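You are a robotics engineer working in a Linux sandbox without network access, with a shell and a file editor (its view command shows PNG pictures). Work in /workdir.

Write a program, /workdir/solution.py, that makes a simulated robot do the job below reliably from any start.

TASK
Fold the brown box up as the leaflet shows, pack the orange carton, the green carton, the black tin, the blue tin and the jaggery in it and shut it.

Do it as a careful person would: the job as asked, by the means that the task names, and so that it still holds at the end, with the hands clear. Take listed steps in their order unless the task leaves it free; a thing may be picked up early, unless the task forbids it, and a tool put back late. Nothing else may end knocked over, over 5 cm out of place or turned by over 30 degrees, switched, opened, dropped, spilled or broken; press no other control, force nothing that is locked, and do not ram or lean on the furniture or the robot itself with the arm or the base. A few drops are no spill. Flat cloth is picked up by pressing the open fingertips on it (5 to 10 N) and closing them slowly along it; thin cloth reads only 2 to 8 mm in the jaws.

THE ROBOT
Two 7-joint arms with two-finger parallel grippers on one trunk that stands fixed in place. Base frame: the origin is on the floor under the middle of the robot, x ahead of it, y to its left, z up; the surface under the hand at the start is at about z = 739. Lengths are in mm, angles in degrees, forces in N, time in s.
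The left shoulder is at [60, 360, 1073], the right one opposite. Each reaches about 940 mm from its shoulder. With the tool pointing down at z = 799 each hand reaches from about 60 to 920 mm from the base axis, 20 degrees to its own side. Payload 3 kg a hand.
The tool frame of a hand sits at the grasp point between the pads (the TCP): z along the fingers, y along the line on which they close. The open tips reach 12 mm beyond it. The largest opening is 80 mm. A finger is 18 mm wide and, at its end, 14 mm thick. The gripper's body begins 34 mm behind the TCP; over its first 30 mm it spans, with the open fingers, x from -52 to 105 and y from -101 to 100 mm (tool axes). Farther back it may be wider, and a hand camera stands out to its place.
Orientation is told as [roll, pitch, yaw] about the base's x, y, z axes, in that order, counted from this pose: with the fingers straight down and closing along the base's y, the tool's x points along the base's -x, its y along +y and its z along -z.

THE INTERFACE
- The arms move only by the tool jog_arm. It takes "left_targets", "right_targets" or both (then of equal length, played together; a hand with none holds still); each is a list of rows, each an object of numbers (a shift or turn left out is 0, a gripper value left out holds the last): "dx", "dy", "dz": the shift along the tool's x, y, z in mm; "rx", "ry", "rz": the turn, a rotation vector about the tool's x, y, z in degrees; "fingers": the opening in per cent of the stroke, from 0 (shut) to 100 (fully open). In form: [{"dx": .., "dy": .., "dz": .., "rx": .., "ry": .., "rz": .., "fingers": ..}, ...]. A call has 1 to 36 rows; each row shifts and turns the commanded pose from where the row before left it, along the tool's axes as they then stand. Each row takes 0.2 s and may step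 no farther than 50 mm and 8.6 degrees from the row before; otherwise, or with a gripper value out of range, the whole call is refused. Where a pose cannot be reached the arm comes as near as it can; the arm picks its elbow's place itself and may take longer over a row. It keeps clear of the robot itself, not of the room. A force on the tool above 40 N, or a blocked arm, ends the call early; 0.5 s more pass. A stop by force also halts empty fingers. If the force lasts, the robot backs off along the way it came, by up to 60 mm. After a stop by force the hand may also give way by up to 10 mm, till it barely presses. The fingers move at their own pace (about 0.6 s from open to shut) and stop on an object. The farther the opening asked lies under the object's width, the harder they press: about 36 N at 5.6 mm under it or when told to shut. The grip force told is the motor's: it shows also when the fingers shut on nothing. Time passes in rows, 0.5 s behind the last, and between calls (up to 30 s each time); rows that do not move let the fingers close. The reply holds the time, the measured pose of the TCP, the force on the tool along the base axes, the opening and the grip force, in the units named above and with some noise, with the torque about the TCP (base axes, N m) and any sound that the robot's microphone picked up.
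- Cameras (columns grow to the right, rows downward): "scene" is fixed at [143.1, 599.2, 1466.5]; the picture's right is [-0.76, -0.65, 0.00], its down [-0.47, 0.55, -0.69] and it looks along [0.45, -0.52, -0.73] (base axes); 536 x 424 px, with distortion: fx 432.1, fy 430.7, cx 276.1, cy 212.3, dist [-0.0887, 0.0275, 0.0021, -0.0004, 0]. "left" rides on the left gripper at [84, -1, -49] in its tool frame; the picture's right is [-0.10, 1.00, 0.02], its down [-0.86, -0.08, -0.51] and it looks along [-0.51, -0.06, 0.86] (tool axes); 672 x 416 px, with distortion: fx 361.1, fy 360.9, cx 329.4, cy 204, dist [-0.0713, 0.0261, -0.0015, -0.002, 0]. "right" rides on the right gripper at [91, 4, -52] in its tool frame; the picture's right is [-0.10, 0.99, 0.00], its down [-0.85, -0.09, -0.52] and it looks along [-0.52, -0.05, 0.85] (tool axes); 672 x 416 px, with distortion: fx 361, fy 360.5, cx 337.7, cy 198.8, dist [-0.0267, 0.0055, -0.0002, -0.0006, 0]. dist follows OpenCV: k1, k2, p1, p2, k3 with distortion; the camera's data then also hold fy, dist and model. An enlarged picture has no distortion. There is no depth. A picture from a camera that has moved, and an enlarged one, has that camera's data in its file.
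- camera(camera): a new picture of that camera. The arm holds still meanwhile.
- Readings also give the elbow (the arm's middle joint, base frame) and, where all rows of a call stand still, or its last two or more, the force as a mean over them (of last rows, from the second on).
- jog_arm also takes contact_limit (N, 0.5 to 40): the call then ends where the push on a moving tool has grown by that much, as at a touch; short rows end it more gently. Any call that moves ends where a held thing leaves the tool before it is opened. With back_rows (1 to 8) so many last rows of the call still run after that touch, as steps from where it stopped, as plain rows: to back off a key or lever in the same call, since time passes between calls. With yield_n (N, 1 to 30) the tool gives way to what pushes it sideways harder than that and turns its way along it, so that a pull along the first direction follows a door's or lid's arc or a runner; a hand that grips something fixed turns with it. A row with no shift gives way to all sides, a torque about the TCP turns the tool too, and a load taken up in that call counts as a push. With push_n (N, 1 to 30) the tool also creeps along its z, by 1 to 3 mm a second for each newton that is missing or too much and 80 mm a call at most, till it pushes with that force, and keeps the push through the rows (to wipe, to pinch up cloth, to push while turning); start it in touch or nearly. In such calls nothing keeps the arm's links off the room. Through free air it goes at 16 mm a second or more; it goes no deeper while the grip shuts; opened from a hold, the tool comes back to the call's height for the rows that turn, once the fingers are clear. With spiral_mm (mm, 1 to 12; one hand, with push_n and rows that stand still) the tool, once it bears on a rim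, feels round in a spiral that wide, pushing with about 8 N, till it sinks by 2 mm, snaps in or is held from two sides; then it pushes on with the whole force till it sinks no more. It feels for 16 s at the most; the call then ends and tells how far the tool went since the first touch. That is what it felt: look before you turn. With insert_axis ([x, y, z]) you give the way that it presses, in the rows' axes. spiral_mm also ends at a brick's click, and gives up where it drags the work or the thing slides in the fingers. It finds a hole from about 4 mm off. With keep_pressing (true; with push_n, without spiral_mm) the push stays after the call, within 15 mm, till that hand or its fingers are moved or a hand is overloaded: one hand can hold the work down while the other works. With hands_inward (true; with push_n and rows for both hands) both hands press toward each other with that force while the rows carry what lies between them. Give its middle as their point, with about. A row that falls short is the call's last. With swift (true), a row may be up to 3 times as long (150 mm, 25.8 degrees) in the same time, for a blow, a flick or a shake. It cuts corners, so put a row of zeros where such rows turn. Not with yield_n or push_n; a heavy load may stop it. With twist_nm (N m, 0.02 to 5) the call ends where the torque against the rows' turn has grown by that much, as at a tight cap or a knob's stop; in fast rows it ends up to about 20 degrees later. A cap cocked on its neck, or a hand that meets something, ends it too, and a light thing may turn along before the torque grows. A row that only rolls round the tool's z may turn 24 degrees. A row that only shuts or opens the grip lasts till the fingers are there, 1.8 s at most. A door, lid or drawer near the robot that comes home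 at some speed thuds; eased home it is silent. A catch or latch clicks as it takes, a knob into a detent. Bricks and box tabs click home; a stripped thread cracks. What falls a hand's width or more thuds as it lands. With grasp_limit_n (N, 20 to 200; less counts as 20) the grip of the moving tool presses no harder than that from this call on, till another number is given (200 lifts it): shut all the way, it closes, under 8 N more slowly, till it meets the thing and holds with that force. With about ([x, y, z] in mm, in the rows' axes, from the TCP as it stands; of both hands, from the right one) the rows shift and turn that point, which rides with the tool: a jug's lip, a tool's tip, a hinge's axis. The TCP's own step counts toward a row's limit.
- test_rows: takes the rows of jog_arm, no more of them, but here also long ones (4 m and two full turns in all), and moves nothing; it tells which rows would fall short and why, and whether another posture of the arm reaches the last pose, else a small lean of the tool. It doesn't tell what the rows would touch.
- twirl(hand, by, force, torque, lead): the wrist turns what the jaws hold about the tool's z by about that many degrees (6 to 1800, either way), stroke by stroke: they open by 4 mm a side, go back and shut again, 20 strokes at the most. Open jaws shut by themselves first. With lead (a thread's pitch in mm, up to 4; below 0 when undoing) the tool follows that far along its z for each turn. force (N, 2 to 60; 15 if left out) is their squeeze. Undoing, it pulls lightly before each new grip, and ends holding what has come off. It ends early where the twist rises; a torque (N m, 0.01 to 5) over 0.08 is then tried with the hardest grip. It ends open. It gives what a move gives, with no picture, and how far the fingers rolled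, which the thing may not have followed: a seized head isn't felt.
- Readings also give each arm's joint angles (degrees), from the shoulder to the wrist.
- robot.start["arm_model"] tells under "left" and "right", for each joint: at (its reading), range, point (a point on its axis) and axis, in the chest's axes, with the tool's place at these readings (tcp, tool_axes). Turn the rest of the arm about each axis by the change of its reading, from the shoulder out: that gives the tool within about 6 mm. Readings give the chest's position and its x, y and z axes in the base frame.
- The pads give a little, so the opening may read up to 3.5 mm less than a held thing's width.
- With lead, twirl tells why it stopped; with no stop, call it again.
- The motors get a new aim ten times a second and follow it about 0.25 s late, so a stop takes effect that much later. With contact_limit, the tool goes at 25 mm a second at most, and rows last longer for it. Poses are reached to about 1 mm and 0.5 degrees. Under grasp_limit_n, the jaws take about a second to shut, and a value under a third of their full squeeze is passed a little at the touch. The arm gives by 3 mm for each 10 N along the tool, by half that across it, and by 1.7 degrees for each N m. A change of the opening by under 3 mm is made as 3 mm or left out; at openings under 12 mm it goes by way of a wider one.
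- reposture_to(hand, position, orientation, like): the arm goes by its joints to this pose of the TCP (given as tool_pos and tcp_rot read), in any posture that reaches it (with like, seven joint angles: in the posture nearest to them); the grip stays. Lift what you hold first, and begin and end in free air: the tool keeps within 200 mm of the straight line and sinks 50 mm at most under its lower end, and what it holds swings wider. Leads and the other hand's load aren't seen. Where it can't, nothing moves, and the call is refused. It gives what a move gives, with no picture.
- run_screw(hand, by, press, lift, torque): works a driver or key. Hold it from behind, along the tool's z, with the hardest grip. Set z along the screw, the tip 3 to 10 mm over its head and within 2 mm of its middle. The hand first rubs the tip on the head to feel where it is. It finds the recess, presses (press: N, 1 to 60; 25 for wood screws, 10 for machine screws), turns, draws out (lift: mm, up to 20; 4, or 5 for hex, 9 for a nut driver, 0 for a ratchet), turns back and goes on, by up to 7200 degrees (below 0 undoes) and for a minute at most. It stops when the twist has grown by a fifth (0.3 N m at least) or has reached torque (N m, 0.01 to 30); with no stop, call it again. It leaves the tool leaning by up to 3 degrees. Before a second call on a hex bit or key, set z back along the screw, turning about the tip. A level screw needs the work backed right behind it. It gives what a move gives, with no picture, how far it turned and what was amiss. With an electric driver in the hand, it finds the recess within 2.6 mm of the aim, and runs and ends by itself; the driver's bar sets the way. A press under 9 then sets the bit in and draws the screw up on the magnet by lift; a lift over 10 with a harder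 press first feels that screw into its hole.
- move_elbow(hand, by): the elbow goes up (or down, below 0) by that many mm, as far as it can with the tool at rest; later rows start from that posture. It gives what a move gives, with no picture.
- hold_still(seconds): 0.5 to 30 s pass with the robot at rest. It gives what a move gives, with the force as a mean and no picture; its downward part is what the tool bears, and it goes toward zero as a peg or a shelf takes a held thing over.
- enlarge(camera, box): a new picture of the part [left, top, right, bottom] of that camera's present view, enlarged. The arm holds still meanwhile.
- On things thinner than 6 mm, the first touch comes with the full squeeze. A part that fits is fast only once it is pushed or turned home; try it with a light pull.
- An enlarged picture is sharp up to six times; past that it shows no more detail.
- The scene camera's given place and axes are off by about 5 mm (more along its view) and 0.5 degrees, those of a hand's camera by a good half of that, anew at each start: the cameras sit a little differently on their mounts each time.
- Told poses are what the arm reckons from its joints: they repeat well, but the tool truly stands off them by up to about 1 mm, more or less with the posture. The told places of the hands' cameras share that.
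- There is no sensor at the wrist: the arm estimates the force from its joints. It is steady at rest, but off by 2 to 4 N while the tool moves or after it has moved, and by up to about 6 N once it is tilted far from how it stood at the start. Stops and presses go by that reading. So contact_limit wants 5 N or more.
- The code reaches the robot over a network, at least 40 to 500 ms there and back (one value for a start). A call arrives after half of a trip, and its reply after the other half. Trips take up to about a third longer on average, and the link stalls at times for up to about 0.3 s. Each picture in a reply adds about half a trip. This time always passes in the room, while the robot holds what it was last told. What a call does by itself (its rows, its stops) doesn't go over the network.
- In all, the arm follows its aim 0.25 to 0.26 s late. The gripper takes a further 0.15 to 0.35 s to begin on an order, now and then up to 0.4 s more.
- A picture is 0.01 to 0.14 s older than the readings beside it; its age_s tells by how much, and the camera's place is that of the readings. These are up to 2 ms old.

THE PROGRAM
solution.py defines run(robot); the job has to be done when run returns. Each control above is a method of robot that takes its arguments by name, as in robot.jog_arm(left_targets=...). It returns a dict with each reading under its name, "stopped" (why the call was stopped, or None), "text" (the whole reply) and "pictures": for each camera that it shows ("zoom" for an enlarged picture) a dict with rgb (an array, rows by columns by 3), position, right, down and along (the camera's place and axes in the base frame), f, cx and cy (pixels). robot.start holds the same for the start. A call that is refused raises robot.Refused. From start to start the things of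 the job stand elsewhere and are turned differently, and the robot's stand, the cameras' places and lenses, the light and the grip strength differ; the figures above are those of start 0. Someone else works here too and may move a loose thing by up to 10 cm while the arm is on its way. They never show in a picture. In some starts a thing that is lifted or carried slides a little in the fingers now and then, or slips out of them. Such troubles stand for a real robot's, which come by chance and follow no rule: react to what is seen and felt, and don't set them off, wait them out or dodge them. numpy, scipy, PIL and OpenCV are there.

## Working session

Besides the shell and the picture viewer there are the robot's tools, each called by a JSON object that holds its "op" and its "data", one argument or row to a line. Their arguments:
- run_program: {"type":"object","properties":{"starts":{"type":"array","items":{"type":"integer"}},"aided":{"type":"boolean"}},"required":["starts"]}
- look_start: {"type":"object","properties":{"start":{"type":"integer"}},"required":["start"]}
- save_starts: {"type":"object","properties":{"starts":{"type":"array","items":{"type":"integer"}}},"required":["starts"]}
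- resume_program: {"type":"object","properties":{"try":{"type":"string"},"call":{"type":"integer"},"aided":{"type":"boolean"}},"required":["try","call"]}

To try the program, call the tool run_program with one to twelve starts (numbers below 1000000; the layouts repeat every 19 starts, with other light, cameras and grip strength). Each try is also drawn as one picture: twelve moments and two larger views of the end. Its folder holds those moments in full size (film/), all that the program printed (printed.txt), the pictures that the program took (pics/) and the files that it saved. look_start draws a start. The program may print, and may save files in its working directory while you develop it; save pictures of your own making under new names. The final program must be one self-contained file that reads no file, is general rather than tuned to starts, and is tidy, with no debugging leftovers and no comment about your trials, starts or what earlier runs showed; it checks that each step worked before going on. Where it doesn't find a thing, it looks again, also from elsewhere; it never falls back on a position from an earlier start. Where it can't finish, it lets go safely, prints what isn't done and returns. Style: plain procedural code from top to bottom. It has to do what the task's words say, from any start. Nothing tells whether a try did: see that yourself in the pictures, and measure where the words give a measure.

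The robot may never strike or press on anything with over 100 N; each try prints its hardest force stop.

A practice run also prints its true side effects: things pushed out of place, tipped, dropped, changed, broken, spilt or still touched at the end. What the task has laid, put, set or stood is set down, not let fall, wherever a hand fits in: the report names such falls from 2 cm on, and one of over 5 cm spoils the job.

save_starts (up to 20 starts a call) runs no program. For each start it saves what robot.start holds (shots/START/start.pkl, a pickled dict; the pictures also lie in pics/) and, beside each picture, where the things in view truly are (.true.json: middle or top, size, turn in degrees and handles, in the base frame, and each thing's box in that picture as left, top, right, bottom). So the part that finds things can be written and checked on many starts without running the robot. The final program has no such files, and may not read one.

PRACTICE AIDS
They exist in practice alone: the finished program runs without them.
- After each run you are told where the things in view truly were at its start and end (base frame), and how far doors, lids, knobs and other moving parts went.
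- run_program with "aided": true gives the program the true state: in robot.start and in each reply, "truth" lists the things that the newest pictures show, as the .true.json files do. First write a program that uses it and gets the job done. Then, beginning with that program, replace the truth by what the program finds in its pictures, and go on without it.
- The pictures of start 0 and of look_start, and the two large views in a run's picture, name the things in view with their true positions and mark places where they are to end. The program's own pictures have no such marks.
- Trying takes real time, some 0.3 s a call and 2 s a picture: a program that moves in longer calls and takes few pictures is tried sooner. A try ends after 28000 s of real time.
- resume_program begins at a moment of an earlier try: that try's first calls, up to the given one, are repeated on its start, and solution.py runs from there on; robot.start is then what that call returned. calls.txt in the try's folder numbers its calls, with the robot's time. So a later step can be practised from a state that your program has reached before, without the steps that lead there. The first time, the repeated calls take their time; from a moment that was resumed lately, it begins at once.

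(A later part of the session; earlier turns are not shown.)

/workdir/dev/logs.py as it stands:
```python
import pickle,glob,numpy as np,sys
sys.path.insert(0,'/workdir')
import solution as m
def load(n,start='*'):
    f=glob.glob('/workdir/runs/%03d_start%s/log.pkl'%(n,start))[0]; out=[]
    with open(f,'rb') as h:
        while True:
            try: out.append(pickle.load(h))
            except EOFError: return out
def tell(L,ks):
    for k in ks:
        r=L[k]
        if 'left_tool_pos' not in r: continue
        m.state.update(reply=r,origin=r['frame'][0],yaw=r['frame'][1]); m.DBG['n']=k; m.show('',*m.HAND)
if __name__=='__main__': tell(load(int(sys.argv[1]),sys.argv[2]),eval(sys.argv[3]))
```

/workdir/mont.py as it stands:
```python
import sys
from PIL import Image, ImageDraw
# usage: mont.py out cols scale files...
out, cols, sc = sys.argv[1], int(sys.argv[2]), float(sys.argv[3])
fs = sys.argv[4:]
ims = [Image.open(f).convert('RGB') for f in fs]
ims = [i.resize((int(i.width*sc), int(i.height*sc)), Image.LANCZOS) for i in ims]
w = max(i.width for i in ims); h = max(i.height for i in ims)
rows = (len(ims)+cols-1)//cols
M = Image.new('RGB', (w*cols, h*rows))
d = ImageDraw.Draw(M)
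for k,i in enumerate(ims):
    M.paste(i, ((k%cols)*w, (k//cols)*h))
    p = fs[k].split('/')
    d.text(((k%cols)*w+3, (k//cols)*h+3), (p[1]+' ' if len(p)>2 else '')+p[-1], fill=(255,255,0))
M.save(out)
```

{"op": "run_program", "data": {
  "starts": [13,64,58,59,60,61],
  "aided": true
}}

```text
start 13: the program ran to its end; ended at 1442 s after 700 calls; force stops 0; side effects: none; picture: runs/084_start13/film.png
truly, at the start (base frame, mm): brown box middle [606.0, 252.0, 733.0], turned 56.0 degrees; orange carton middle [835.0, -233.0, 750.0], turned 84.0 degrees; brown box inside top [604.0, 253.0, 735.0], turned 56.0 degrees; green carton middle [713.0, -264.0, 750.0], turned 114.0 degrees; black tin middle [813.0, -124.0, 750.0], turned 73.0 degrees; blue tin middle [703.0, -188.0, 750.0], turned 149.0 degrees; jaggery middle [738.0, -74.0, 750.0], turned 44.0 degrees; brown box front wall middle [692.0, 194.0, 733.0], turned to -0.0 degrees (shut 90.0, open 0.0); brown box wall top middle [716.0, 178.0, 733.0], turned to -0.0 degrees (shut 90.0, open 0.0); brown box inner wall middle [739.0, 163.0, 733.0], turned to 0.0 degrees (shut 90.0, open 0.0); brown box left front ear middle [628.0, 97.0, 733.0], turned to -0.0 degrees (shut 90.0, open 0.0); brown box left side middle [540.0, 156.0, 733.0], turned to 0.0 degrees (shut 90.0, open 0.0); brown box right front ear middle [758.0, 290.0, 733.0], turned to -0.0 degrees (shut 90.0, open 0.0); brown box right side middle [671.0, 349.0, 733.0], turned to -0.0 degrees (shut 90.0, open 0.0); brown box back wall middle [519.0, 311.0, 733.0], turned to -0.0 degrees (shut 90.0, open 0.0); brown box left back ear middle [454.0, 214.0, 733.0], turned to 0.0 degrees (shut 90.0, open 0.0)
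truly, at the end (base frame, mm): brown box right lid wing middle [568.0, 83.0, 764.0], turned to 96.5 degrees (shut 90.0, open 0.0); brown box left lid wing middle [531.0, 251.0, 764.0], turned to 90.0 degrees (shut 90.0, open 0.0); brown box right side middle [566.0, 76.0, 758.0], turned to 90.0 degrees (shut 90.0, open 0.0); brown box left side middle [526.0, 254.0, 758.0], turned to 90.8 degrees (shut 90.0, open 0.0); brown box lid middle [553.0, 167.0, 783.0], turned to 92.8 degrees (shut 90.0, open 0.0); brown box back wall middle [624.0, 183.0, 758.0], turned to 87.5 degrees (shut 90.0, open 0.0); brown box wall top middle [472.0, 149.0, 784.0], turned to 82.9 degrees (shut 90.0, open 0.0); brown box lid flap middle [480.0, 151.0, 762.0], turned to 86.9 degrees (shut 90.0, open 0.0); brown box inner wall middle [475.0, 150.0, 760.0], turned to 96.2 degrees (shut 90.0, open 0.0); brown box front wall middle [468.0, 148.0, 758.0], turned to 89.5 degrees (shut 90.0, open 0.0); remedy board middle [753.0, -170.0, 736.0], turned -163.0 degrees
truly, parts that move: brown box front wall turns from 90 (shut) to 0 (open) degrees: -0 at the start, -0 to 90.8 on the way, 89.5 at the end; brown box wall top turns from 90 (shut) to 0 (open) degrees: -0 at the start, -0 to 98.3 on the way, 82.9 at the end; brown box inner wall turns from 90 (shut) to 0 (open) degrees: 0 at the start, 0 to 109.2 on the way, 96.2 at the end; brown box left front ear turns from 90 (shut) to 0 (open) degrees: -0 at the start, -54.6 to 154.4 on the way, 89.6 at the end; brown box left side turns from 90 (shut) to 0 (open) degrees: 0 at the start, 0 to 153.5 on the way, 90.8 at the end; brown box right front ear turns from 90 (shut) to 0 (open) degrees: -0 at the start, -52.5 to 153.9 on the way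, 89.6 at the end; brown box right side turns from 90 (shut) to 0 (open) degrees: -0 at the start, -0 to 152.9 on the way, 90 at the end; brown box back wall turns from 90 (shut) to 0 (open) degrees: -0 at the start, -2.3 to 90.6 on the way, 87.5 at the end
  retry rebend_wing the wing is not between the fingers
546 trouble: l(-232.0,106.5,162.6)F(1,-1,2)g60.1 r(83.1,34.6,127.9)F(-1,-0,0)g0.0 box(0,-7,1)y0t0 LID=93 LW=90 BW=88 FL=87 LBE=90 RW=96 RBE=89 LS=91 LFE=90 RS=90 FW=90 RFE=90 WT=83 IW=96
  retry rebend_wing the wing is not between the fingers
567 trouble: l(-232.4,106.8,163.1)F(1,-1,3)g60.1 r(83.8,36.0,128.2)F(0,2,-0)g0.0 box(1,-7,1)y0t0
  retry rebend_wing the wing is not between the fingers
628 trouble: l(-232.0,106.8,162.4)F(0,0,2)g59.8 r(82.9,35.9,128.3)F(1,3,-0)g0.0 box(0,-7,1)y-0t0 RBE=90
  retry rebend_wing the wing is not between the fingers
649 trouble: l(-232.0,106.5,162.6)F(2,-1,3)g59.8 r(82.8,36.3,128.4)F(1,1,-1)g0.0
  retry rebend_wing the wing is not between the fingers
670 trouble: l(-232.1,106.7,162.7)F(2,-0,2)g59.8 r(82.2,37.5,128.1)F(0,2,-1)g0.0 box(0,-6,1)y-0t0
  retry shut_lid the left lid wing will not stay in place
685 trouble: l(-139.9,55.4,280.0)F(-0,-0,-1)g79.8 r(139.7,55.0,279.1)F(0,-1,0)g79.4 box(0,-1,1)y-0t0
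The box is folded, packed and shut.

start 64: the program ran to its end; ended at 951 s after 461 calls; force stops 0; side effects: none; picture: runs/084_start64/film.png
truly, at the start (base frame, mm): brown box middle [591.0, 204.0, 743.0], turned -131.0 degrees; orange carton middle [540.0, -14.0, 759.0], turned 35.0 degrees; brown box inside top [592.0, 203.0, 745.0], turned -131.0 degrees; green carton middle [502.0, -118.0, 759.0], turned -95.0 degrees; black tin middle [608.0, -76.0, 759.0], turned -3.0 degrees; blue tin middle [563.0, -151.0, 759.0], turned -91.0 degrees; jaggery middle [640.0, -197.0, 759.0], turned -54.0 degrees; brown box front wall middle [512.0, 273.0, 743.0], turned to -0.0 degrees (shut 90.0, open 0.0); brown box wall top middle [491.0, 292.0, 743.0], turned to -0.0 degrees (shut 90.0, open 0.0); brown box inner wall middle [470.0, 310.0, 743.0], turned to -0.0 degrees (shut 90.0, open 0.0); brown box right front ear middle [435.0, 186.0, 743.0], turned to -0.0 degrees (shut 90.0, open 0.0); brown box right side middle [514.0, 116.0, 743.0], turned to 0.0 degrees (shut 90.0, open 0.0); brown box left front ear middle [589.0, 361.0, 743.0], turned to -0.0 degrees (shut 90.0, open 0.0); remedy board middle [583.0, -128.0, 745.0], turned 50.0 degrees; brown box left side middle [668.0, 292.0, 743.0], turned to 0.0 degrees (shut 90.0, open 0.0); brown box back wall middle [669.0, 136.0, 743.0], turned to -0.0 degrees (shut 90.0, open 0.0)
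truly, at the end (base frame, mm): brown box middle [512.0, 198.0, 743.0], turned -88.0 degrees; orange carton middle [542.0, 255.0, 755.0], turned 2.0 degrees; brown box inside top [513.0, 198.0, 745.0], turned -88.0 degrees; green carton middle [546.0, 141.0, 755.0], turned -178.0 degrees; black tin middle [473.0, 251.0, 754.0], turned -12.0 degrees; blue tin middle [475.0, 141.0, 754.0], turned -101.0 degrees; jaggery middle [511.0, 197.0, 755.0], turned -153.0 degrees; brown box wall top middle [436.0, 195.0, 794.0], turned to 83.0 degrees (shut 90.0, open 0.0); brown box right side middle [515.0, 106.0, 768.0], turned to 90.4 degrees (shut 90.0, open 0.0); brown box left lid wing middle [672.0, 290.0, 841.0], turned to 90.9 degrees (shut 90.0, open 0.0); brown box inner wall middle [440.0, 195.0, 769.0], turned to 96.1 degrees (shut 90.0, open 0.0); brown box front wall middle [432.0, 195.0, 768.0], turned to 89.5 degrees (shut 90.0, open 0.0); brown box right back ear middle [588.0, 137.0, 768.0], turned to 93.2 degrees (shut 90.0, open 0.0); brown box right lid wing middle [678.0, 118.0, 841.0], turned to 95.3 degrees (shut 90.0, open 0.0); brown box left side middle [509.0, 289.0, 768.0], turned to 90.6 degrees (shut 90.0, open 0.0); brown box left back ear middle [584.0, 263.0, 768.0], turned to 93.6 degrees (shut 90.0, open 0.0)
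truly, parts that move: brown box front wall turns from 90 (shut) to 0 (open) degrees: -0 at the start, -0 to 90.6 on the way, 89.5 at the end; brown box wall top turns from 90 (shut) to 0 (open) degrees: -0 at the start, -0 to 98.3 on the way, 83 at the end; brown box inner wall turns from 90 (shut) to 0 (open) degrees: -0 at the start, -0 to 109.2 on the way, 96.1 at the end; brown box right front ear turns from 90 (shut) to 0 (open) degrees: -0 at the start, -50.2 to 155.3 on the way, 89.6 at the end; brown box right side turns from 90 (shut) to 0 (open) degrees: 0 at the start, 0 to 152.2 on the way, 90.4 at the end; brown box left front ear turns from 90 (shut) to 0 (open) degrees: -0 at the start, -60.1 to 154.9 on the way, 89.6 at the end; brown box left side turns from 90 (shut) to 0 (open) degrees: 0 at the start, 0 to 155.1 on the way, 90.6 at the end; brown box back wall turns from 90 (shut) to 0 (open) degrees: -0 at the start, -2.2 to 75.3 on the way, 40.7 at the end
Not done: packing, shutting (the jaggery is not to be found).

start 58: the program ran to its end; ended at 1089 s after 527 calls; force stops 0; side effects: none; picture: runs/084_start58/film.png
truly, at the start (base frame, mm): brown box middle [561.0, 181.0, 751.0], turned -73.0 degrees; orange carton middle [575.0, -97.0, 767.0], turned -64.0 degrees; brown box inside top [563.0, 182.0, 752.0], turned -73.0 degrees; green carton middle [588.0, -197.0, 767.0], turned -120.0 degrees; black tin middle [635.0, -75.0, 766.0], turned -160.0 degrees; blue tin middle [648.0, -207.0, 766.0], turned -49.0 degrees; jaggery middle [737.0, -114.0, 767.0], turned -108.0 degrees; brown box right side middle [595.0, 70.0, 751.0], turned to 0.0 degrees (shut 90.0, open 0.0); brown box front wall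 middle [462.0, 151.0, 751.0], turned to -0.0 degrees (shut 90.0, open 0.0); brown box back wall middle [661.0, 212.0, 751.0], turned to -0.0 degrees (shut 90.0, open 0.0); brown box wall top middle [434.0, 143.0, 751.0], turned to -0.0 degrees (shut 90.0, open 0.0); brown box right front ear middle [495.0, 39.0, 751.0], turned to -0.0 degrees (shut 90.0, open 0.0); brown box right back ear middle [695.0, 100.0, 751.0], turned to 0.0 degrees (shut 90.0, open 0.0); brown box left side middle [527.0, 293.0, 751.0], turned to 0.0 degrees (shut 90.0, open 0.0); brown box inner wall middle [408.0, 134.0, 751.0], turned to -0.0 degrees (shut 90.0, open 0.0); brown box left front ear middle [427.0, 262.0, 751.0], turned to -0.0 degrees (shut 90.0, open 0.0)
truly, at the end (base frame, mm): brown box right lid wing middle [508.0, 67.0, 781.0], turned to 96.5 degrees (shut 90.0, open 0.0); brown box left lid wing middle [465.0, 231.0, 781.0], turned to 94.3 degrees (shut 90.0, open 0.0); brown box right side middle [505.0, 59.0, 776.0], turned to 90.2 degrees (shut 90.0, open 0.0); brown box left side middle [459.0, 236.0, 776.0], turned to 90.7 degrees (shut 90.0, open 0.0); brown box lid middle [489.0, 149.0, 800.0], turned to 93.0 degrees (shut 90.0, open 0.0); brown box back wall middle [560.0, 168.0, 776.0], turned to 87.5 degrees (shut 90.0, open 0.0); brown box wall top middle [409.0, 128.0, 801.0], turned to 81.7 degrees (shut 90.0, open 0.0); brown box lid flap middle [417.0, 131.0, 779.0], turned to 86.7 degrees (shut 90.0, open 0.0); brown box inner wall middle [412.0, 129.0, 777.0], turned to 97.4 degrees (shut 90.0, open 0.0); brown box front wall middle [406.0, 128.0, 776.0], turned to 89.5 degrees (shut 90.0, open 0.0); remedy board middle [653.0, -140.0, 753.0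], turned 97.0 degrees
truly, parts that move: brown box right side turns from 90 (shut) to 0 (open) degrees: 0 at the start, 0 to 153.3 on the way, 90.2 at the end; brown box front wall turns from 90 (shut) to 0 (open) degrees: -0 at the start, -0.2 to 90.7 on the way, 89.5 at the end; brown box back wall turns from 90 (shut) to 0 (open) degrees: -0 at the start, -2.3 to 90.6 on the way, 87.5 at the end; brown box wall top turns from 90 (shut) to 0 (open) degrees: -0 at the start, -0 to 98.3 on the way, 81.7 at the end; brown box right front ear turns from 90 (shut) to 0 (open) degrees: -0 at the start, -53.9 to 154.6 on the way, 89.6 at the end; brown box right back ear turns from 90 (shut) to 0 (open) degrees: 0 at the start, -53.9 to 158.4 on the way, 89.5 at the end; brown box left side turns from 90 (shut) to 0 (open) degrees: 0 at the start, 0 to 156.3 on the way, 90.7 at the end; brown box inner wall turns from 90 (shut) to 0 (open) degrees: -0 at the start, -0 to 108.7 on the way, 97.4 at the end
The box is folded, packed and shut.

start 59: the program ran to its end; ended at 1179 s after 576 calls; force stops 0; side effects: none; picture: runs/084_start59/film.png
truly, at the start (base frame, mm): brown box middle [522.0, 116.0, 735.0], turned 7.0 degrees; orange carton middle [603.0, -233.0, 751.0], turned 98.0 degrees; brown box inside top [521.0, 118.0, 737.0], turned 7.0 degrees; green carton middle [572.0, -313.0, 751.0], turned 141.0 degrees; black tin middle [509.0, -203.0, 752.0], turned -42.0 degrees; blue tin middle [471.0, -303.0, 752.0], turned 80.0 degrees; jaggery middle [417.0, -244.0, 752.0], turned 31.0 degrees; remedy board middle [503.0, -267.0, 738.0], turned -96.0 degrees; brown box left side middle [406.0, 103.0, 735.0], turned to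 0.0 degrees (shut 90.0, open 0.0); brown box left front ear middle [418.0, -2.0, 735.0], turned to -0.0 degrees (shut 90.0, open 0.0); brown box front wall middle [533.0, 12.0, 735.0], turned to -0.0 degrees (shut 90.0, open 0.0); yellow towel middle [369.0, -572.0, 754.0], its own corners [[381.0, -682.0, 735.0], [436.0, -633.0, 748.0], [328.0, -441.0, 735.0], [391.0, -649.0, 777.0]], 18% lying open; brown box left back ear middle [394.0, 206.0, 735.0], turned to 0.0 degrees (shut 90.0, open 0.0); brown box wall top middle [537.0, -16.0, 735.0], turned to -0.0 degrees (shut 90.0, open 0.0); brown box inner wall middle [540.0, -44.0, 735.0], turned to -0.0 degrees (shut 90.0, open 0.0); brown box back wall middle [510.0, 219.0, 735.0], turned to -0.0 degrees (shut 90.0, open 0.0)
truly, at the end (base frame, mm): brown box left lid wing middle [459.0, 228.0, 765.0], turned to 92.3 degrees (shut 90.0, open 0.0); brown box right lid wing middle [508.0, 63.0, 765.0], turned to 93.1 degrees (shut 90.0, open 0.0); brown box left side middle [453.0, 232.0, 760.0], turned to 90.4 degrees (shut 90.0, open 0.0); brown box right side middle [506.0, 57.0, 760.0], turned to 90.0 degrees (shut 90.0, open 0.0); brown box lid middle [486.0, 147.0, 784.0], turned to 93.2 degrees (shut 90.0, open 0.0); brown box back wall middle [556.0, 168.0, 760.0], turned to 87.5 degrees (shut 90.0, open 0.0); brown box wall top middle [407.0, 123.0, 786.0], turned to 84.3 degrees (shut 90.0, open 0.0); brown box lid flap middle [415.0, 125.0, 763.0], turned to 86.5 degrees (shut 90.0, open 0.0); brown box inner wall middle [410.0, 124.0, 761.0], turned to 94.9 degrees (shut 90.0, open 0.0); brown box front wall middle [404.0, 122.0, 760.0], turned to 89.5 degrees (shut 90.0, open 0.0); remedy board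 middle [503.0, -267.0, 738.0], turned -96.0 degrees
truly, parts that move: brown box left side turns from 90 (shut) to 0 (open) degrees: 0 at the start, 0 to 156.3 on the way, 90.4 at the end; brown box left front ear turns from 90 (shut) to 0 (open) degrees: -0 at the start, -63.7 to 154.7 on the way, 89.6 at the end; brown box front wall turns from 90 (shut) to 0 (open) degrees: -0 at the start, -0 to 90.6 on the way, 89.5 at the end; brown box left back ear turns from 90 (shut) to 0 (open) degrees: 0 at the start, -64 to 159.2 on the way, 89.5 at the end; brown box wall top turns from 90 (shut) to 0 (open) degrees: -0 at the start, -0.4 to 98.3 on the way, 84.3 at the end; brown box inner wall turns from 90 (shut) to 0 (open) degrees: -0 at the start, -0 to 109.2 on the way, 94.9 at the end; brown box back wall turns from 90 (shut) to 0 (open) degrees: -0 at the start, -2.3 to 90.6 on the way, 87.5 at the end; brown box left lid wing turns from 90 (shut) to 0 (open) degrees: 0 at the start, -0.2 to 163.4 on the way, 92.3 at the end
The box is folded, packed and shut.

start 60: the program ran to its end; ended at 1153 s after 570 calls; force stops 0; side effects: none; picture: runs/084_start60/film.png
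truly, at the start (base frame, mm): brown box middle [477.0, 67.0, 736.0], turned -133.0 degrees; orange carton middle [476.0, -433.0, 751.0], turned -104.0 degrees; brown box inside top [478.0, 66.0, 737.0], turned -133.0 degrees; green carton middle [417.0, -345.0, 751.0], turned -74.0 degrees; black tin middle [530.0, -297.0, 752.0], turned -3.0 degrees; blue tin middle [548.0, -412.0, 752.0], turned -145.0 degrees; jaggery middle [622.0, -304.0, 752.0], turned 9.0 degrees; remedy board middle [524.0, -361.0, 738.0], turned 114.0 degrees; brown box back wall middle [553.0, -4.0, 736.0], turned to -0.0 degrees (shut 90.0, open 0.0); brown box right back ear middle [473.0, -88.0, 736.0], turned to 0.0 degrees (shut 90.0, open 0.0); brown box lid middle [625.0, -71.0, 736.0], turned to 0.0 degrees (shut 90.0, open 0.0); brown box left back ear middle [632.0, 82.0, 736.0], turned to 0.0 degrees (shut 90.0, open 0.0); brown box right side middle [397.0, -18.0, 736.0], turned to 0.0 degrees (shut 90.0, open 0.0); brown box left side middle [557.0, 153.0, 736.0], turned to 0.0 degrees (shut 90.0, open 0.0); yellow towel middle [321.0, -627.0, 755.0], its own corners [[336.0, -737.0, 735.0], [389.0, -686.0, 749.0], [276.0, -497.0, 735.0], [345.0, -703.0, 777.0]], 18% lying open; brown box right lid wing middle [555.0, -151.0, 736.0], turned to 0.0 degrees (shut 90.0, open 0.0)
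truly, at the end (base frame, mm): brown box right lid wing middle [490.0, 68.0, 766.0], turned to 97.5 degrees (shut 90.0, open 0.0); brown box left lid wing middle [458.0, 235.0, 766.0], turned to 93.5 degrees (shut 90.0, open 0.0); brown box right side middle [488.0, 60.0, 761.0], turned to 90.5 degrees (shut 90.0, open 0.0); brown box left side middle [453.0, 240.0, 761.0], turned to 90.3 degrees (shut 90.0, open 0.0); brown box lid middle [478.0, 151.0, 785.0], turned to 92.8 degrees (shut 90.0, open 0.0); brown box back wall middle [549.0, 165.0, 761.0], turned to 87.5 degrees (shut 90.0, open 0.0); brown box wall top middle [396.0, 136.0, 786.0], turned to 82.4 degrees (shut 90.0, open 0.0); brown box lid flap middle [404.0, 137.0, 764.0], turned to 86.9 degrees (shut 90.0, open 0.0); brown box inner wall middle [400.0, 136.0, 762.0], turned to 96.8 degrees (shut 90.0, open 0.0); brown box front wall middle [393.0, 135.0, 761.0], turned to 89.5 degrees (shut 90.0, open 0.0); remedy leaflet middle [925.0, 53.0, 867.0], turned -92.0 degrees
truly, parts that move: brown box back wall turns from 90 (shut) to 0 (open) degrees: -0 at the start, -2.3 to 90.6 on the way, 87.5 at the end; brown box right back ear turns from 90 (shut) to 0 (open) degrees: 0 at the start, -54.1 to 159.3 on the way, 89.5 at the end; brown box lid turns from 90 (shut) to 0 (open) degrees: 0 at the start, -0.1 to 92.8 on the way, 92.8 at the end; brown box left back ear turns from 90 (shut) to 0 (open) degrees: 0 at the start, -63.7 to 157.6 on the way, 89.5 at the end; brown box right side turns from 90 (shut) to 0 (open) degrees: 0 at the start, 0 to 153.3 on the way, 90.5 at the end; brown box left side turns from 90 (shut) to 0 (open) degrees: 0 at the start, 0 to 156.2 on the way, 90.3 at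 the end; brown box right lid wing turns from 90 (shut) to 0 (open) degrees: 0 at the start, 0 to 164.3 on the way, 97.5 at the end; brown box right front ear turns from 90 (shut) to 0 (open) degrees: -0 at the start, -54.1 to 154.6 on the way, 89.6 at the end
The box is folded, packed and shut.

start 61: the program ran to its end; ended at 693 s after 299 calls; force stops 0; side effects: none; picture: runs/084_start61/film.png
truly, at the start (base frame, mm): brown box middle [598.0, 171.0, 751.0], turned 26.0 degrees; orange carton middle [561.0, -263.0, 769.0], turned -28.0 degrees; brown box inside top [598.0, 173.0, 753.0], turned 26.0 degrees; green carton middle [633.0, -197.0, 769.0], turned -103.0 degrees; black tin middle [559.0, -141.0, 768.0], turned -98.0 degrees; blue tin middle [492.0, -206.0, 768.0], turned 117.0 degrees; jaggery middle [485.0, -113.0, 768.0], turned 13.0 degrees; brown box back wall middle [553.0, 265.0, 751.0], turned to -0.0 degrees (shut 90.0, open 0.0); brown box left side middle [493.0, 120.0, 751.0], turned to 0.0 degrees (shut 90.0, open 0.0); brown box right side middle [703.0, 222.0, 751.0], turned to 0.0 degrees (shut 90.0, open 0.0); brown box left back ear middle [448.0, 214.0, 751.0], turned to 0.0 degrees (shut 90.0, open 0.0); brown box right back ear middle [658.0, 315.0, 751.0], turned to 0.0 degrees (shut 90.0, open 0.0); brown box front wall middle [644.0, 77.0, 751.0], turned to -0.0 degrees (shut 90.0, open 0.0); brown box lid middle [510.0, 354.0, 751.0], turned to 0.0 degrees (shut 90.0, open 0.0); remedy board middle [543.0, -174.0, 754.0], turned -145.0 degrees; brown box wall top middle [656.0, 52.0, 751.0], turned to -0.0 degrees (shut 90.0, open 0.0)
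truly, at the end (base frame, mm): brown box middle [463.0, 159.0, 751.0], turned -72.0 degrees; orange carton middle [561.0, -263.0, 769.0], turned -28.0 degrees; brown box inside top [465.0, 159.0, 753.0], turned -72.0 degrees; green carton middle [633.0, -197.0, 769.0], turned -103.0 degrees; black tin middle [559.0, -141.0, 768.0], turned -98.0 degrees; blue tin middle [492.0, -206.0, 768.0], turned 117.0 degrees; jaggery middle [485.0, -113.0, 768.0], turned 13.0 degrees; brown box right lid wing middle [647.0, 130.0, 848.0], turned to 93.9 degrees (shut 90.0, open 0.0); brown box left lid wing middle [592.0, 292.0, 847.0], turned to 94.3 degrees (shut 90.0, open 0.0); brown box lid flap middle [683.0, 232.0, 899.0], turned to 50.0 degrees (shut 90.0, open 0.0); brown box right side middle [492.0, 72.0, 777.0], turned to 90.3 degrees (shut 90.0, open 0.0); brown box right back ear middle [554.0, 122.0, 776.0], turned to 93.2 degrees (shut 90.0, open 0.0); brown box lid middle [629.0, 214.0, 831.0], turned to 0.0 degrees (shut 90.0, open 0.0); brown box wall top middle [391.0, 134.0, 802.0], turned to 84.6 degrees (shut 90.0, open 0.0); brown box back wall middle [557.0, 190.0, 767.0], turned to 39.7 degrees (shut 90.0, open 0.0); brown box left side middle [434.0, 245.0, 777.0], turned to 91.2 degrees (shut 90.0, open 0.0)
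truly, parts that move: brown box back wall turns from 90 (shut) to 0 (open) degrees: -0 at the start, -2.3 to 75.1 on the way, 39.7 at the end; brown box left side turns from 90 (shut) to 0 (open) degrees: 0 at the start, 0 to 155.7 on the way, 91.2 at the end; brown box right side turns from 90 (shut) to 0 (open) degrees: 0 at the start, 0 to 153.9 on the way, 90.3 at the end; brown box left back ear turns from 90 (shut) to 0 (open) degrees: 0 at the start, -61.8 to 159.1 on the way, 93.9 at the end; brown box right back ear turns from 90 (shut) to 0 (open) degrees: 0 at the start, -56 to 158 on the way, 93.2 at the end; brown box front wall turns from 90 (shut) to 0 (open) degrees: -0 at the start, -0 to 90.7 on the way, 89.5 at the end; brown box lid turns from 90 (shut) to 0 (open) degrees: 0 at the start, -0.2 to 9.3 on the way, 0 at the end; brown box wall top turns from 90 (shut) to 0 (open) degrees: -0 at the start, -0 to 98.4 on the way, 84.6 at the end
Not done: folding, packing, shutting (reposture_to was refused: it found no way there; nothing moved).
```

```bash
cd /workdir; for s in 13 64 61; do echo == $s; tail -n +12 runs/084_start$s/notes.txt | grep -v "STOP\|heard" | cut -c1-420 | tail -n 22; done; tail -5 runs/084_start61/calls.txt
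```

```text
== 13
210 t469 box 535,170,-79 m0.87 err 1,0,0,-0 FW=89 WT=82 IW=84/96
230 t515 box 535,170,-79 m0.88 err 1,0,0,-0 RBE=96
251 t561 box 535,169,-79 m0.87 err 1,0,0,0 LBE=95
307 t715 box 529,166,-79 m0.85 err 1,-0,0,0 BW=40 LW=90 RW=61/97 FL=49
335 t789 box 531,166,-79 m0.86 err 1,0,0,0 RW=97
 361 bla (-32,-36) m0.75 e2,0,-2;[w 0.80 0.37 0.30] 370 bla (-57,-35) m0.62 e3,1,-4
 387 blu (241,-17) m0.79 e2,-1,-3
[w 0.88 0.45 0.38] 391 blu (241,-20) m0.83 e-1,-2,-1
 403 blu (32,-36) m0.75 e2,0,-4;[w 0.83 0.46 0.33] 412 blu (59,-37) m0.81 e3,-1,-4
[w 0.83 0.47 0.32] 416 ora (450,221) m0.75 e2,2,-3;[w 0.86 0.48 0.37] 420 ora (447,221) m0.78 e1,5,-1; 432 ora (-32,30) m0.90 e2,-0,-1;[w 0.83 0.44 0.36] 441 ora (-56,30) m0.94 e2,0,-0
[w 0.84 0.45 0.36] 445 gre (459,93) m0.86 e0,-1,1;[w 0.86 0.47 0.38] 449 gre (459,93) m0.88 e0,-1,-0; 461 gre (32,28) m0.86 e0,-1,-0;[w 0.82 0.48 0.37] 470 gre (54,29) m0.81 e2,-1,-0
[w 0.83 0.46 0.36] 474 jag (279,157) m0.90 e2,-2,0;[w 0.84 0.49 0.35] 478 jag (277,158) m0.91 e3,0,2; 490 jag (-3,1) m0.82 e1,-1,2;[w 0.82 0.42 0.31]499 t1008 box 530,166,-79 m0.83 err 0,0,0,0 BW=41 LID=-1
539 t1103 box 535,163,-78 m0.87 err 7,2,0,-0 BW=95/88 FL=58/87 LID=86/93
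560 t1149 box 534,163,-78 m0.87 err 6,2,0,-0 BW=95/88 LW=89 FL=58/87 LID=86/93
581 t1194 box 535,163,-78 m0.88 err 7,2,0,-0 BW=95/88 LW=91 FL=58/87 LID=86/93
621 t1285 box 538,164,-78 m0.86 err 7,2,0,0 BW=95/88 FL=59/87 LID=86/93
642 t1331 box 538,164,-78 m0.87 err 7,2,0,0 BW=95/88 LW=88 FL=58/87 LID=86/93
663 t1374 box 537,164,-78 m0.87 err 6,2,0,0 BW=94/88 LW=88 FL=58/87
684 t1417 box 532,162,-78 m0.91 err 1,0,0,0 RBE=82/90 LBE=82/90 FW=99/90 LW=89 FL=58/87
690 t1421 box 531,162,-78 m0.85 err 0,0,0,0 RBE=81/90 LBE=81/90 FW=104/90 BW=88 FL=65/87 LID=93
700 t1440 box 546,166,-77 m0.84 err 0,1,0,1 RBE=81/89 LBE=81/90 FW=104/90 FL=66/87 LID=93
== 64
195 t449 box 514,201,-87 m0.83 err 0,-0,0,-0 FW=88 WT=114/83 IW=95
215 t498 box 515,201,-87 m0.83 err 1,-0,0,-0 RBE=94
236 t549 box 515,200,-88 m0.82 err 0,0,0,0 LBE=94
293 t711 box 512,197,-88 m0.81 err -0,-0,0,-0 BW=41 LW=91 RW=95 FL=47
[w 0.78 0.40 0.32] 303 bla (275,88) m0.71 e-1,0,0;[w 0.79 0.39 0.31] 307 bla (276,85) m0.53 e-4,-1,0; 319 bla (-32,-40) m0.68 e-3,-1,1;[w 0.77 0.39 0.29] 328 bla (-55,-40) m0.61 e-3,-1,1
[w 0.77 0.37 0.30] 332 blu (350,41) m0.66 e-1,-1,0;[w 0.78 0.39 0.31] 336 blu (350,38) m0.47 e-4,-1,0; 348 blu (32,-39) m0.57 e-1,-0,0;[w 0.80 0.38 0.32] 357 blu (55,-40) m0.51 e-1,0,0
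[w 0.78 0.40 0.32] 361 ora (212,22) m0.80 e0,-1,-1;[w 0.77 0.41 0.32] 365 ora (211,21) m0.75 e-1,0,-1; 377 ora (-33,32) m0.82 e-1,-1,-1;[w 0.75 0.37 0.32] 386 ora (-58,31) m0.80 e-1,0,-1
[w 0.74 0.36 0.32] 390 gre (315,-16) m0.57 e2,-1,2;[w 0.76 0.40 0.33] 394 gre (316,-18) m0.78 e0,-2,-1; 406 gre (32,33) m0.69 e0,-0,-1;[w 0.75 0.36 0.32] 415 gre (57,33) m0.72 e0,-0,-1
[w 0.73 0.37 0.30] 419 jag (397,117) m0.91 e0,0,1;[w 0.72 0.39 0.29] 423 jag (398,116) m0.85 e-1,-1,-0; 435 jag (1,-1) m0.33 e0,-1,1; 443 jag (-0,-1) m0.34 e0,0,-0; 451 jag (1,-0) m0.34 e1,-1,1; 459 jag (63,-80) m0.21 e-77,-66,4
== 61
203 t445 box 472,166,-72 m0.86 err 0,0,0,1 FW=90 WT=80/84 IW=88/95
223 t491 box 472,166,-72 m0.83 err -0,0,0,1 RBE=94
244 t541 box 471,165,-71 m0.85 err -0,0,0,1 LBE=94
294 686.5 s jog_arm
295 687.8 s jog_arm
296 688.8 s jog_arm
297 692.2 s jog_arm
298 693.0 s jog_arm
```

```bash
cd /workdir && tail -14 runs/084_start61/calls.txt; cd dev; python - <<'E'
from logs import *
L=load(84,61); print(len(L)); tell(L,range(len(L)-11,len(L)))
for r in L[-11:]: print(r.get('left_joint angles'), r.get('right_joint angles'), r.get('left_tool_pos'))
E
cd ..; ls runs/084_start64/pics | grep png | tail -16 | tr '\n' ' '; ls runs/084_start13/pics | grep png | tr '\n' ' '
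```

```text
285 670.9 s jog_arm
286 672.1 s jog_arm
287 674.1 s jog_arm
288 675.5 s jog_arm
289 679.5 s jog_arm
290 680.7 s jog_arm
291 682.7 s jog_arm
292 683.5 s reposture_to
293 685.3 s jog_arm
294 686.5 s jog_arm
295 687.8 s jog_arm
296 688.8 s jog_arm
297 692.2 s jog_arm
298 693.0 s jog_arm
298
287 : l(-211.7,129.4,141.2)F(4,8,1)g74.5 r(27.3,154.7,207.2)F(-2,1,2)g69.5
288 : l(-211.6,129.5,141.2)F(4,8,1)g74.5 r(138.5,79.5,242.7)F(-3,1,2)g69.5
289 : l(-211.7,129.5,141.1)F(3,8,1)g74.5 r(138.8,79.6,268.3)F(-1,0,1)g69.5
290 : l(-212.0,129.5,141.1)F(4,8,1)g74.5 r(243.5,-31.1,170.5)F(-1,1,1)g79.6
291 : l(-212.0,129.6,141.1)F(4,8,1)g74.5 r(243.0,-29.7,170.0)F(-1,1,0)g79.6
292 : l(-211.9,129.6,141.2)F(4,7,1)g74.5 r(139.8,50.7,279.6)F(0,0,1)g79.6
293 : l(-212.0,129.6,166.5)F(5,8,1)g74.5 r(140.1,50.0,279.8)F(0,1,1)g79.6
294 : l(-211.2,123.9,169.7)F(5,8,2)g79.6 r(140.1,50.0,279.8)F(-0,0,1)g79.6
295 : l(-211.2,123.9,169.7)F(5,8,2)g79.6 r(140.1,50.0,279.8)F(0,1,1)g79.6
296 : l(-321.8,123.7,169.4)F(5,8,3)g79.6 r(140.1,49.9,279.9)F(0,0,1)g79.6
297 : l(-321.9,123.8,169.3)F(5,8,3)g79.6 r(140.2,50.0,279.8)F(0,1,1)g79.6
[-6.8, 33.1, -26.0, 129.4, 84.7, 106.5, 44.3] [0.4, 54.0, 51.5, 91.7, -13.8, 19.8, -77.8] [525.6, 407.1, 891.1]
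[-6.8, 33.1, -26.0, 129.4, 84.7, 106.5, 44.3] [-28.2, 43.3, 67.6, 117.8, -10.6, 16.9, -83.9] [525.7, 407.0, 891.1]
[-6.8, 33.1, -26.0, 129.4, 84.7, 106.5, 44.3] [-30.3, 41.6, 70.5, 117.3, -9.8, 19.4, -83.2] [525.7, 407.1, 891.0]
[-6.8, 33.1, -26.0, 129.4, 84.7, 106.5, 44.3] [-18.6, 17.4, 50.7, 128.2, -20.5, 42.2, -53.8] [525.6, 407.4, 891.0]
[-6.8, 33.2, -26.0, 129.4, 84.7, 106.5, 44.3] [-18.4, 17.7, 50.5, 128.0, -20.6, 42.3, -53.8] [525.7, 407.4, 891.0]
[-6.8, 33.1, -26.0, 129.4, 84.7, 106.5, 44.3] [-3.8, 28.6, 51.0, 97.2, -24.1, 66.3, -54.6] [525.7, 407.3, 891.1]
[-6.4, 29.0, -26.7, 131.1, 83.9, 105.9, 46.7] [-4.0, 28.4, 51.1, 97.5, -24.0, 66.0, -54.6] [525.7, 407.4, 916.4]
[-6.2, 27.9, -26.9, 132.2, 83.5, 105.6, 46.6] [-4.0, 28.4, 51.1, 97.5, -24.0, 66.0, -54.6] [520.5, 404.9, 919.6]
[-6.2, 27.9, -26.9, 132.2, 83.5, 105.6, 46.6] [-4.0, 28.4, 51.1, 97.5, -24.0, 66.0, -54.6] [520.5, 404.9, 919.6]
[-15.2, 33.9, -32.2, 124.0, 74.2, 115.1, 45.3] [-4.0, 28.4, 51.1, 97.5, -24.0, 66.0, -54.6] [484.9, 509.6, 919.3]
[-15.2, 34.0, -32.2, 124.0, 74.2, 115.2, 45.3] [-4.0, 28.4, 51.1, 97.5, -24.0, 66.0, -54.6] [484.9, 509.7, 919.2]
470_right.png 472_left.png 474_right.png 487_right.png 489_right.png 491_right.png 493_right.png 495_right.png 497_right.png 499_right.png 501_right.png 503_right.png 505_right.png 507_right.png 509_right.png 511_right.png 000_left.png 000_right.png 000_scene.png 002_left.png 003_right.png 006_left.png 007_right.png 010_left.png 011_right.png 030_left.png 031_right.png 042_left.png 043_right.png 056_left.png 057_right.png 081_left.png 082_right.png 104_left.png 105_right.png 127_left.png 128_right.png 149_left.png 150_right.png 173_left.png 174_right.png 195_left.png 196_right.png 210_left.png 211_right.png 248_left.png 249_right.png 270_left.png 271_right.png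 292_left.png 293_right.png 352_left.png 353_right.png 382_left.png 383_right.png 385_left.png 387_right.png 389_right.png 391_right.png 394_right.png 396_left.png 398_right.png 410_right.png 412_left.png 419_right.png 421_left.png 423_right.png 425_left.png 427_right.png 437_right.png 439_left.png 441_right.png 453_right.png 455_left.png 462_right.png 464_left.png 467_right.png 469_left.png 471_right.png 483_right.png 485_left.png 492_right.png 494_left.png 496_right.png 498_left.png 500_right.png 513_right.png 515_left.png 522_right.png 524_left.png 526_right.png 528_left.png 530_right.png 543_right.png 545_left.png 551_left.png 552_right.png 593_left.png 594_right.png 601_zoom.png 614_left.png 615_right.png 623_zoom.png 636_left.png 637_right.png 677_left.png 678_right.png 686_zoom.png 699_left.png 700_right.png 707_zoom.png 721_left.png 722_right.png 729_zoom.png 742_left.png 743_right.png 744_zoom.png 748_left.png 749_right.png 759_left.png 760_right.png 
```

```bash
cd /workdir && A=runs/084_start13/pics; python mont.py /tmp/m.png 2 1 $A/352_left.png $A/353_right.png $A/593_left.png $A/594_right.png runs/084_start64/pics/487_right.png $A/543_right.png; cat dev/kin.py; cat dev/vt.py dev/sv.py dev/fake.py
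```

```text
import numpy as np
from scipy.spatial.transform import Rotation as Rot
DHA=[0,0,0,82.5,-82.5,0,88]; DHD=[0,0,316,0,384,0,0]; AL=np.radians([0,-90,90,90,-90,90,90])
LO=np.radians([-164,-99,-164,-174,-164,1,-164]); HI=np.radians([164,99,164,-6,164,213,164])
MIR={'left':np.diag([1,-1,1.]),'right':np.eye(3)}
HOME=np.radians([0,0,0,-130,0,130,45])
def to_q(j): return np.radians([j[0],j[1],j[2],-j[3],j[4],180-j[5],j[6]+45])
def to_j(q):
    q=np.degrees(q); return np.array([q[0],q[1],q[2],-q[3],q[4],180-q[5],q[6]-45])
def frames(q):
    T=np.eye(4); T[:3,3]=[60,-360,1073.]; out=[]
    for i in range(7):
        ca,sa,c,s=np.cos(AL[i]),np.sin(AL[i]),np.cos(q[i]),np.sin(q[i])
        T=T@np.array([[c,-s,0,DHA[i]],[s*ca,c*ca,-sa,-sa*DHD[i]],[s*sa,c*sa,ca,ca*DHD[i]],[0,0,0,1]]); out.append(T)
    c=np.sqrt(.5)
    out.append(T@np.array([[-c,-c,0,0],[c,-c,0,0],[0,0,1,207],[0,0,0,1]]))
    return out
def ik(h,q,p,R,it=40):
    p=MIR[h]@p; R=MIR[h]@R@MIR[h]; q=q.copy()
    for k in range(it):
        F=frames(q); E=F[7]
        e=np.r_[(p-E[:3,3])/300,Rot.from_matrix(R@E[:3,:3].T).as_rotvec()]
        if np.abs(e).max()<2e-4: break
        J=np.array([np.r_[np.cross(T[:3,2],E[:3,3]-T[:3,3])/300,T[:3,2]] for T in F[:7]]).T
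        dq=J.T@np.linalg.solve(J@J.T+1e-3*np.eye(6),e)
        dq*=min(1,0.2/np.abs(dq).max())
        q=np.clip(q+dq,LO,HI)
    return q,np.linalg.norm(e[:3])*300+np.degrees(np.linalg.norm(e[3:]))
SPH=[(0,[0,-60,0],62),(0,[0,0,-130],58),(1,[0,0,60],62),(1,[0,-130,0],58),(2,[0,0,-70],56),(2,[82,55,0],58),(3,[0,0,55],58),(3,[-82,70,0],58),
(4,[0,0,-230],57),(4,[0,40,-180],48),(4,[0,75,-130],36),(4,[0,88,-80],36),(4,[0,92,-40],38),(4,[0,80,0],52),(4,[0,40,0],52),
(5,[0,0,5],50),(5,[44,0,10],48),(5,[88,50,0],46),(5,[88,15,0],45),(5,[88,-20,0],45),(5,[88,-45,0],45),
(6,[0,0,68],45),(6,[0,0,90],45),(6,[40,40,80],30),(6,[52,52,84],24)]
HSPH=[([0,y,z],r) for y in (-80,-55,-28,0,28,55,80) for z,r in ((-54,22),(-80,25))]+[([-41,y,z],17) for y in (-12,12) for z in (-48,-64)]+[([90,0,-57],24),([50,0,-72],10),([0,0,0],16),([0,0,-20],18)]
def spheres(h,q):
    F=frames(q); L=SPH+[(7,c,r) for c,r in HSPH]
    return np.array([F[i][:3,:3]@c+F[i][:3,3] for i,c,r in L])@MIR[h],np.array([r for i,c,r in L]),[l[0] for l in L]
def gap(ql,qr):
    a,ra,la=spheres('left',ql); b,rb,lb=spheres('right',qr)
    d=np.linalg.norm(a[:,None]-b,axis=2)-ra[:,None]-rb
    i,j=np.unravel_index(d.argmin(),d.shape)
    return round(d.min()),la[i]+1,lb[j]+1
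def solve(h,p,R):
    q=HOME
    DOWN=np.diag([-1.,1,-1])
    q,e=ik(h,q,p,DOWN)
    v=Rot.from_matrix(R@DOWN.T).as_rotvec()
    for t in np.linspace(0.1,1,10): q,e=ik(h,q,p,Rot.from_rotvec(v*t).as_matrix()@DOWN)
    return q,e
def near(h,p,R,like):
    """posture nearest to like (joint readings)"""
    q,e=solve(h,p,R); l=to_q(like)
    for k in range(25):
        F=frames(q); E=F[7]
        J=np.array([np.r_[np.cross(T[:3,2],E[:3,3]-T[:3,3])/300,T[:3,2]] for T in F[:7]]).T
        n=np.linalg.svd(J)[2][-1]; s=np.clip(0.7*n@(l-q),-.2,.2)
        if abs(s)<3e-3: break
        q,e=ik(h,q+s*n,p,R)
    return q,e
import sys; sys.path.insert(0,'/workdir/dev')
from logs import *
import vis0, cv2, time
FOLDS=[p[0] for p in m.box_model()[0][1:]]
def shots(n,start='*',T=None):
    """groups of pictures taken in a row: (tag, views, truth so far)"""
    L=load(n,start); d=glob.glob('/workdir/runs/%03d_start%s'%(n,start))[0]
    K=[k for k,r in enumerate(L) if k and 'taken' in r]
    fs=dict(zip(K,sorted(glob.glob(d+'/pics/*.png'),key=lambda f:int(f.split('/')[-1].split('_')[0]))[3 if glob.glob(d+'/pics/000_*') else 1:])); T=dict(T or {}); out=[]
    for k,r in enumerate(L):
        T.update({t['name']:t for t in r.get('truth') or []})
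        if 'left_tool_pos' in r: m.state.update(reply=r,origin=r['frame'][0],yaw=r['frame'][1])
        if k in fs and 'zoom' not in fs[k] and 'scene' not in fs[k]:
            if k-1 not in fs or not out: out.append([r['tag'],[],None])
            out[-1][1].append(m.as_view(1 if 'right' in fs[k] else -1,vis0.load(fs[k]))); out[-1][2]=dict(T)
    return out
def diff(a,b,tol=2): return ' '.join('%s %.1f'%(k,a[k]-b[k]) for k in ('x','y','z','yaw'))+' |'+''.join(' %s %d/%d'%(m.SHORT[k],round(a[k]),round(b[k])) for k in FOLDS if abs(a[k]-b[k])>tol)
def true_box(T):
    b=T['brown box']; box=dict(x=b['centre'][0],y=b['centre'][1],z=b['centre'][2]-1.5,yaw=b['yaw'])
    box.update({n:T.get('brown box '+n,{}).get('now',0) for n in FOLDS}); return box
def draw(box,views,k=1):
    out=[]
    for v,(P,t) in zip(views,m.box_edges(box,views)):
        im=cv2.resize(v['rgb'][:,:,::-1].astype(np.uint8),None,fx=k,fy=k,interpolation=cv2.INTER_CUBIC); s=m.showing(box,v,P)
        for (u,w),c in zip(m.project(v,P[s]),m.edge_marks(box,[v])): cv2.circle(im,(int((u+.5)*k*16-8),int((w+.5)*k*16-8)),18,(0,255*float(c),255*float(1-c)),-1,cv2.LINE_AA,4)
        out.append(im)
    return np.hstack(out)
import sys; sys.path.insert(0,'/workdir/dev')
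from vt import *
m.state['mounts']={s:np.zeros(6) for s in m.HAND}
S=[x for x in shots(60,16) if len(x[1])==2]; T=S[-1][2]
print([x[0] for x in S])
b=true_box(S[1][2]); m.fit_box(b,S[1][1],('x','y','yaw'),(14,9,5,3,2),(-1,1)); print(m.state['mounts'])
z=b['z']
for tag,V,T in S[1:]:
    tb=dict(true_box(T),z=z); exp={k:round(tb[k]/5)*5+3 for k in FOLDS if abs(tb[k]-b.get(k,0))>6}
    t0=time.time(); b=m.read_box([dict(b,**exp),b],V,exp); print(tag,'%.1fs %.2f'%(time.time()-t0,m.edge_marks(b,V).mean()),diff(b,tb))
"""kinematic stand-in for the robot: reach, joint limits and arm gap only"""
import numpy as np, sys
sys.path.insert(0,'/workdir/dev')
from kin import *
DOWN=np.diag([-1.,1,-1])
class Fake:
    class Refused(Exception): pass
    def __init__(s,c,yaw,jl=(17.1,3,5.3,123.4,-.3,53.6,22.6),jr=(-2.5,-9,.4,134.1,.1,55,-2.2)):
        s.q={'left':to_q(jl),'right':to_q(jr)}; s.g={'left':80,'right':80}
        s.aim={h:s.fk(h) for h in s.q}; s.c=c; s.yaw=yaw; s.reset(); s.start=s.reply()
    def reset(s): s.w={'gap':(999,0,0),'left':0,'right':0,'lim':(99,'',0)}
    def fk(s,h):
        E=frames(s.q[h])[7]; return MIR[h]@E[:3,3],MIR[h]@E[:3,:3]@MIR[h]
    def reply(s):
        r={'text':'','stopped':None,'clock':0,'pictures':{'scene':dict(position=np.array([143,599,1466.]),right=[-.76,-.65,0],down=[-.47,.55,-.69],along=[.45,-.52,-.73],f=432,cx=276,cy=212)},
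           'truth':[dict(name='brown box',centre=np.array(s.c,float),yaw=s.yaw,tilt=0)]}
        for h in s.q:
            p,R=s.aim[h]
            r.update({h+'_tool_pos':p,h+'_tcp_rot':Rot.from_matrix(R@DOWN).as_euler('xyz',degrees=True),h+'_ft_force':np.zeros(3),h+'_torque':np.zeros(3),h+'_opening':s.g[h],h+'_joint angles':to_j(s.q[h])})
        return r
    def check(s):
        g=gap(s.q['left'],s.q['right'])
        if g<s.w['gap']: s.w['gap']=g; s.w['where']=' '.join(str(((s.aim[h][0]-s.c)@Rot.from_euler('z',s.yaw,degrees=True).as_matrix()).round().astype(int)) for h in s.q)
        for h in s.q:
            m=np.degrees(np.minimum(s.q[h]-LO,HI-s.q[h])); m[3]=min(m[3],-np.degrees(s.q[h][3])-30)
            s.w['lim']=min(s.w['lim'],(round(m.min()),h[0],int(m.argmin())+1))
    def jog_arm(s,left_targets=None,right_targets=None,**k):
        W={h:w for h,w in(('left',left_targets),('right',right_targets)) if w}
        for i in range(len(next(iter(W.values())))):
            for h in W:
                w=W[h][i]; p,R=s.aim[h]
                s.aim[h]=p+R@[w['dx'],w['dy'],w['dz']],R@Rot.from_rotvec(np.radians([w['rx'],w['ry'],w['rz']])).as_matrix()
                s.q[h],e=ik(h,s.q[h],*s.aim[h],it=15); s.w[h]=max(s.w[h],round(e))
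                if 'fingers' in w: s.g[h]=w['fingers']*.8
            s.check()
        return s.reply()
    def reposture_to(s,hand,position,orientation,like):
        s.aim[hand]=np.array(position),Rot.from_euler('xyz',orientation,degrees=True).as_matrix()@DOWN
        s.q[hand],e=near(hand,*s.aim[hand],like); s.w[hand]=max(s.w[hand],round(e)); s.check(); return s.reply()
    def hold_still(s,**k): return s.reply()
    camera=enlarge=hold_still
    def tell(s):
        w=s.w; s.reset()
        return 'gap %3d(%d,%d) lim %2d%s%d'%(w['gap']+w['lim'])+(w.get('where','') if w['gap'][0]<24 else '')+''.join(' SHORT %s %d'%(h[0],w[h]) for h in s.q if w[h]>1)
```

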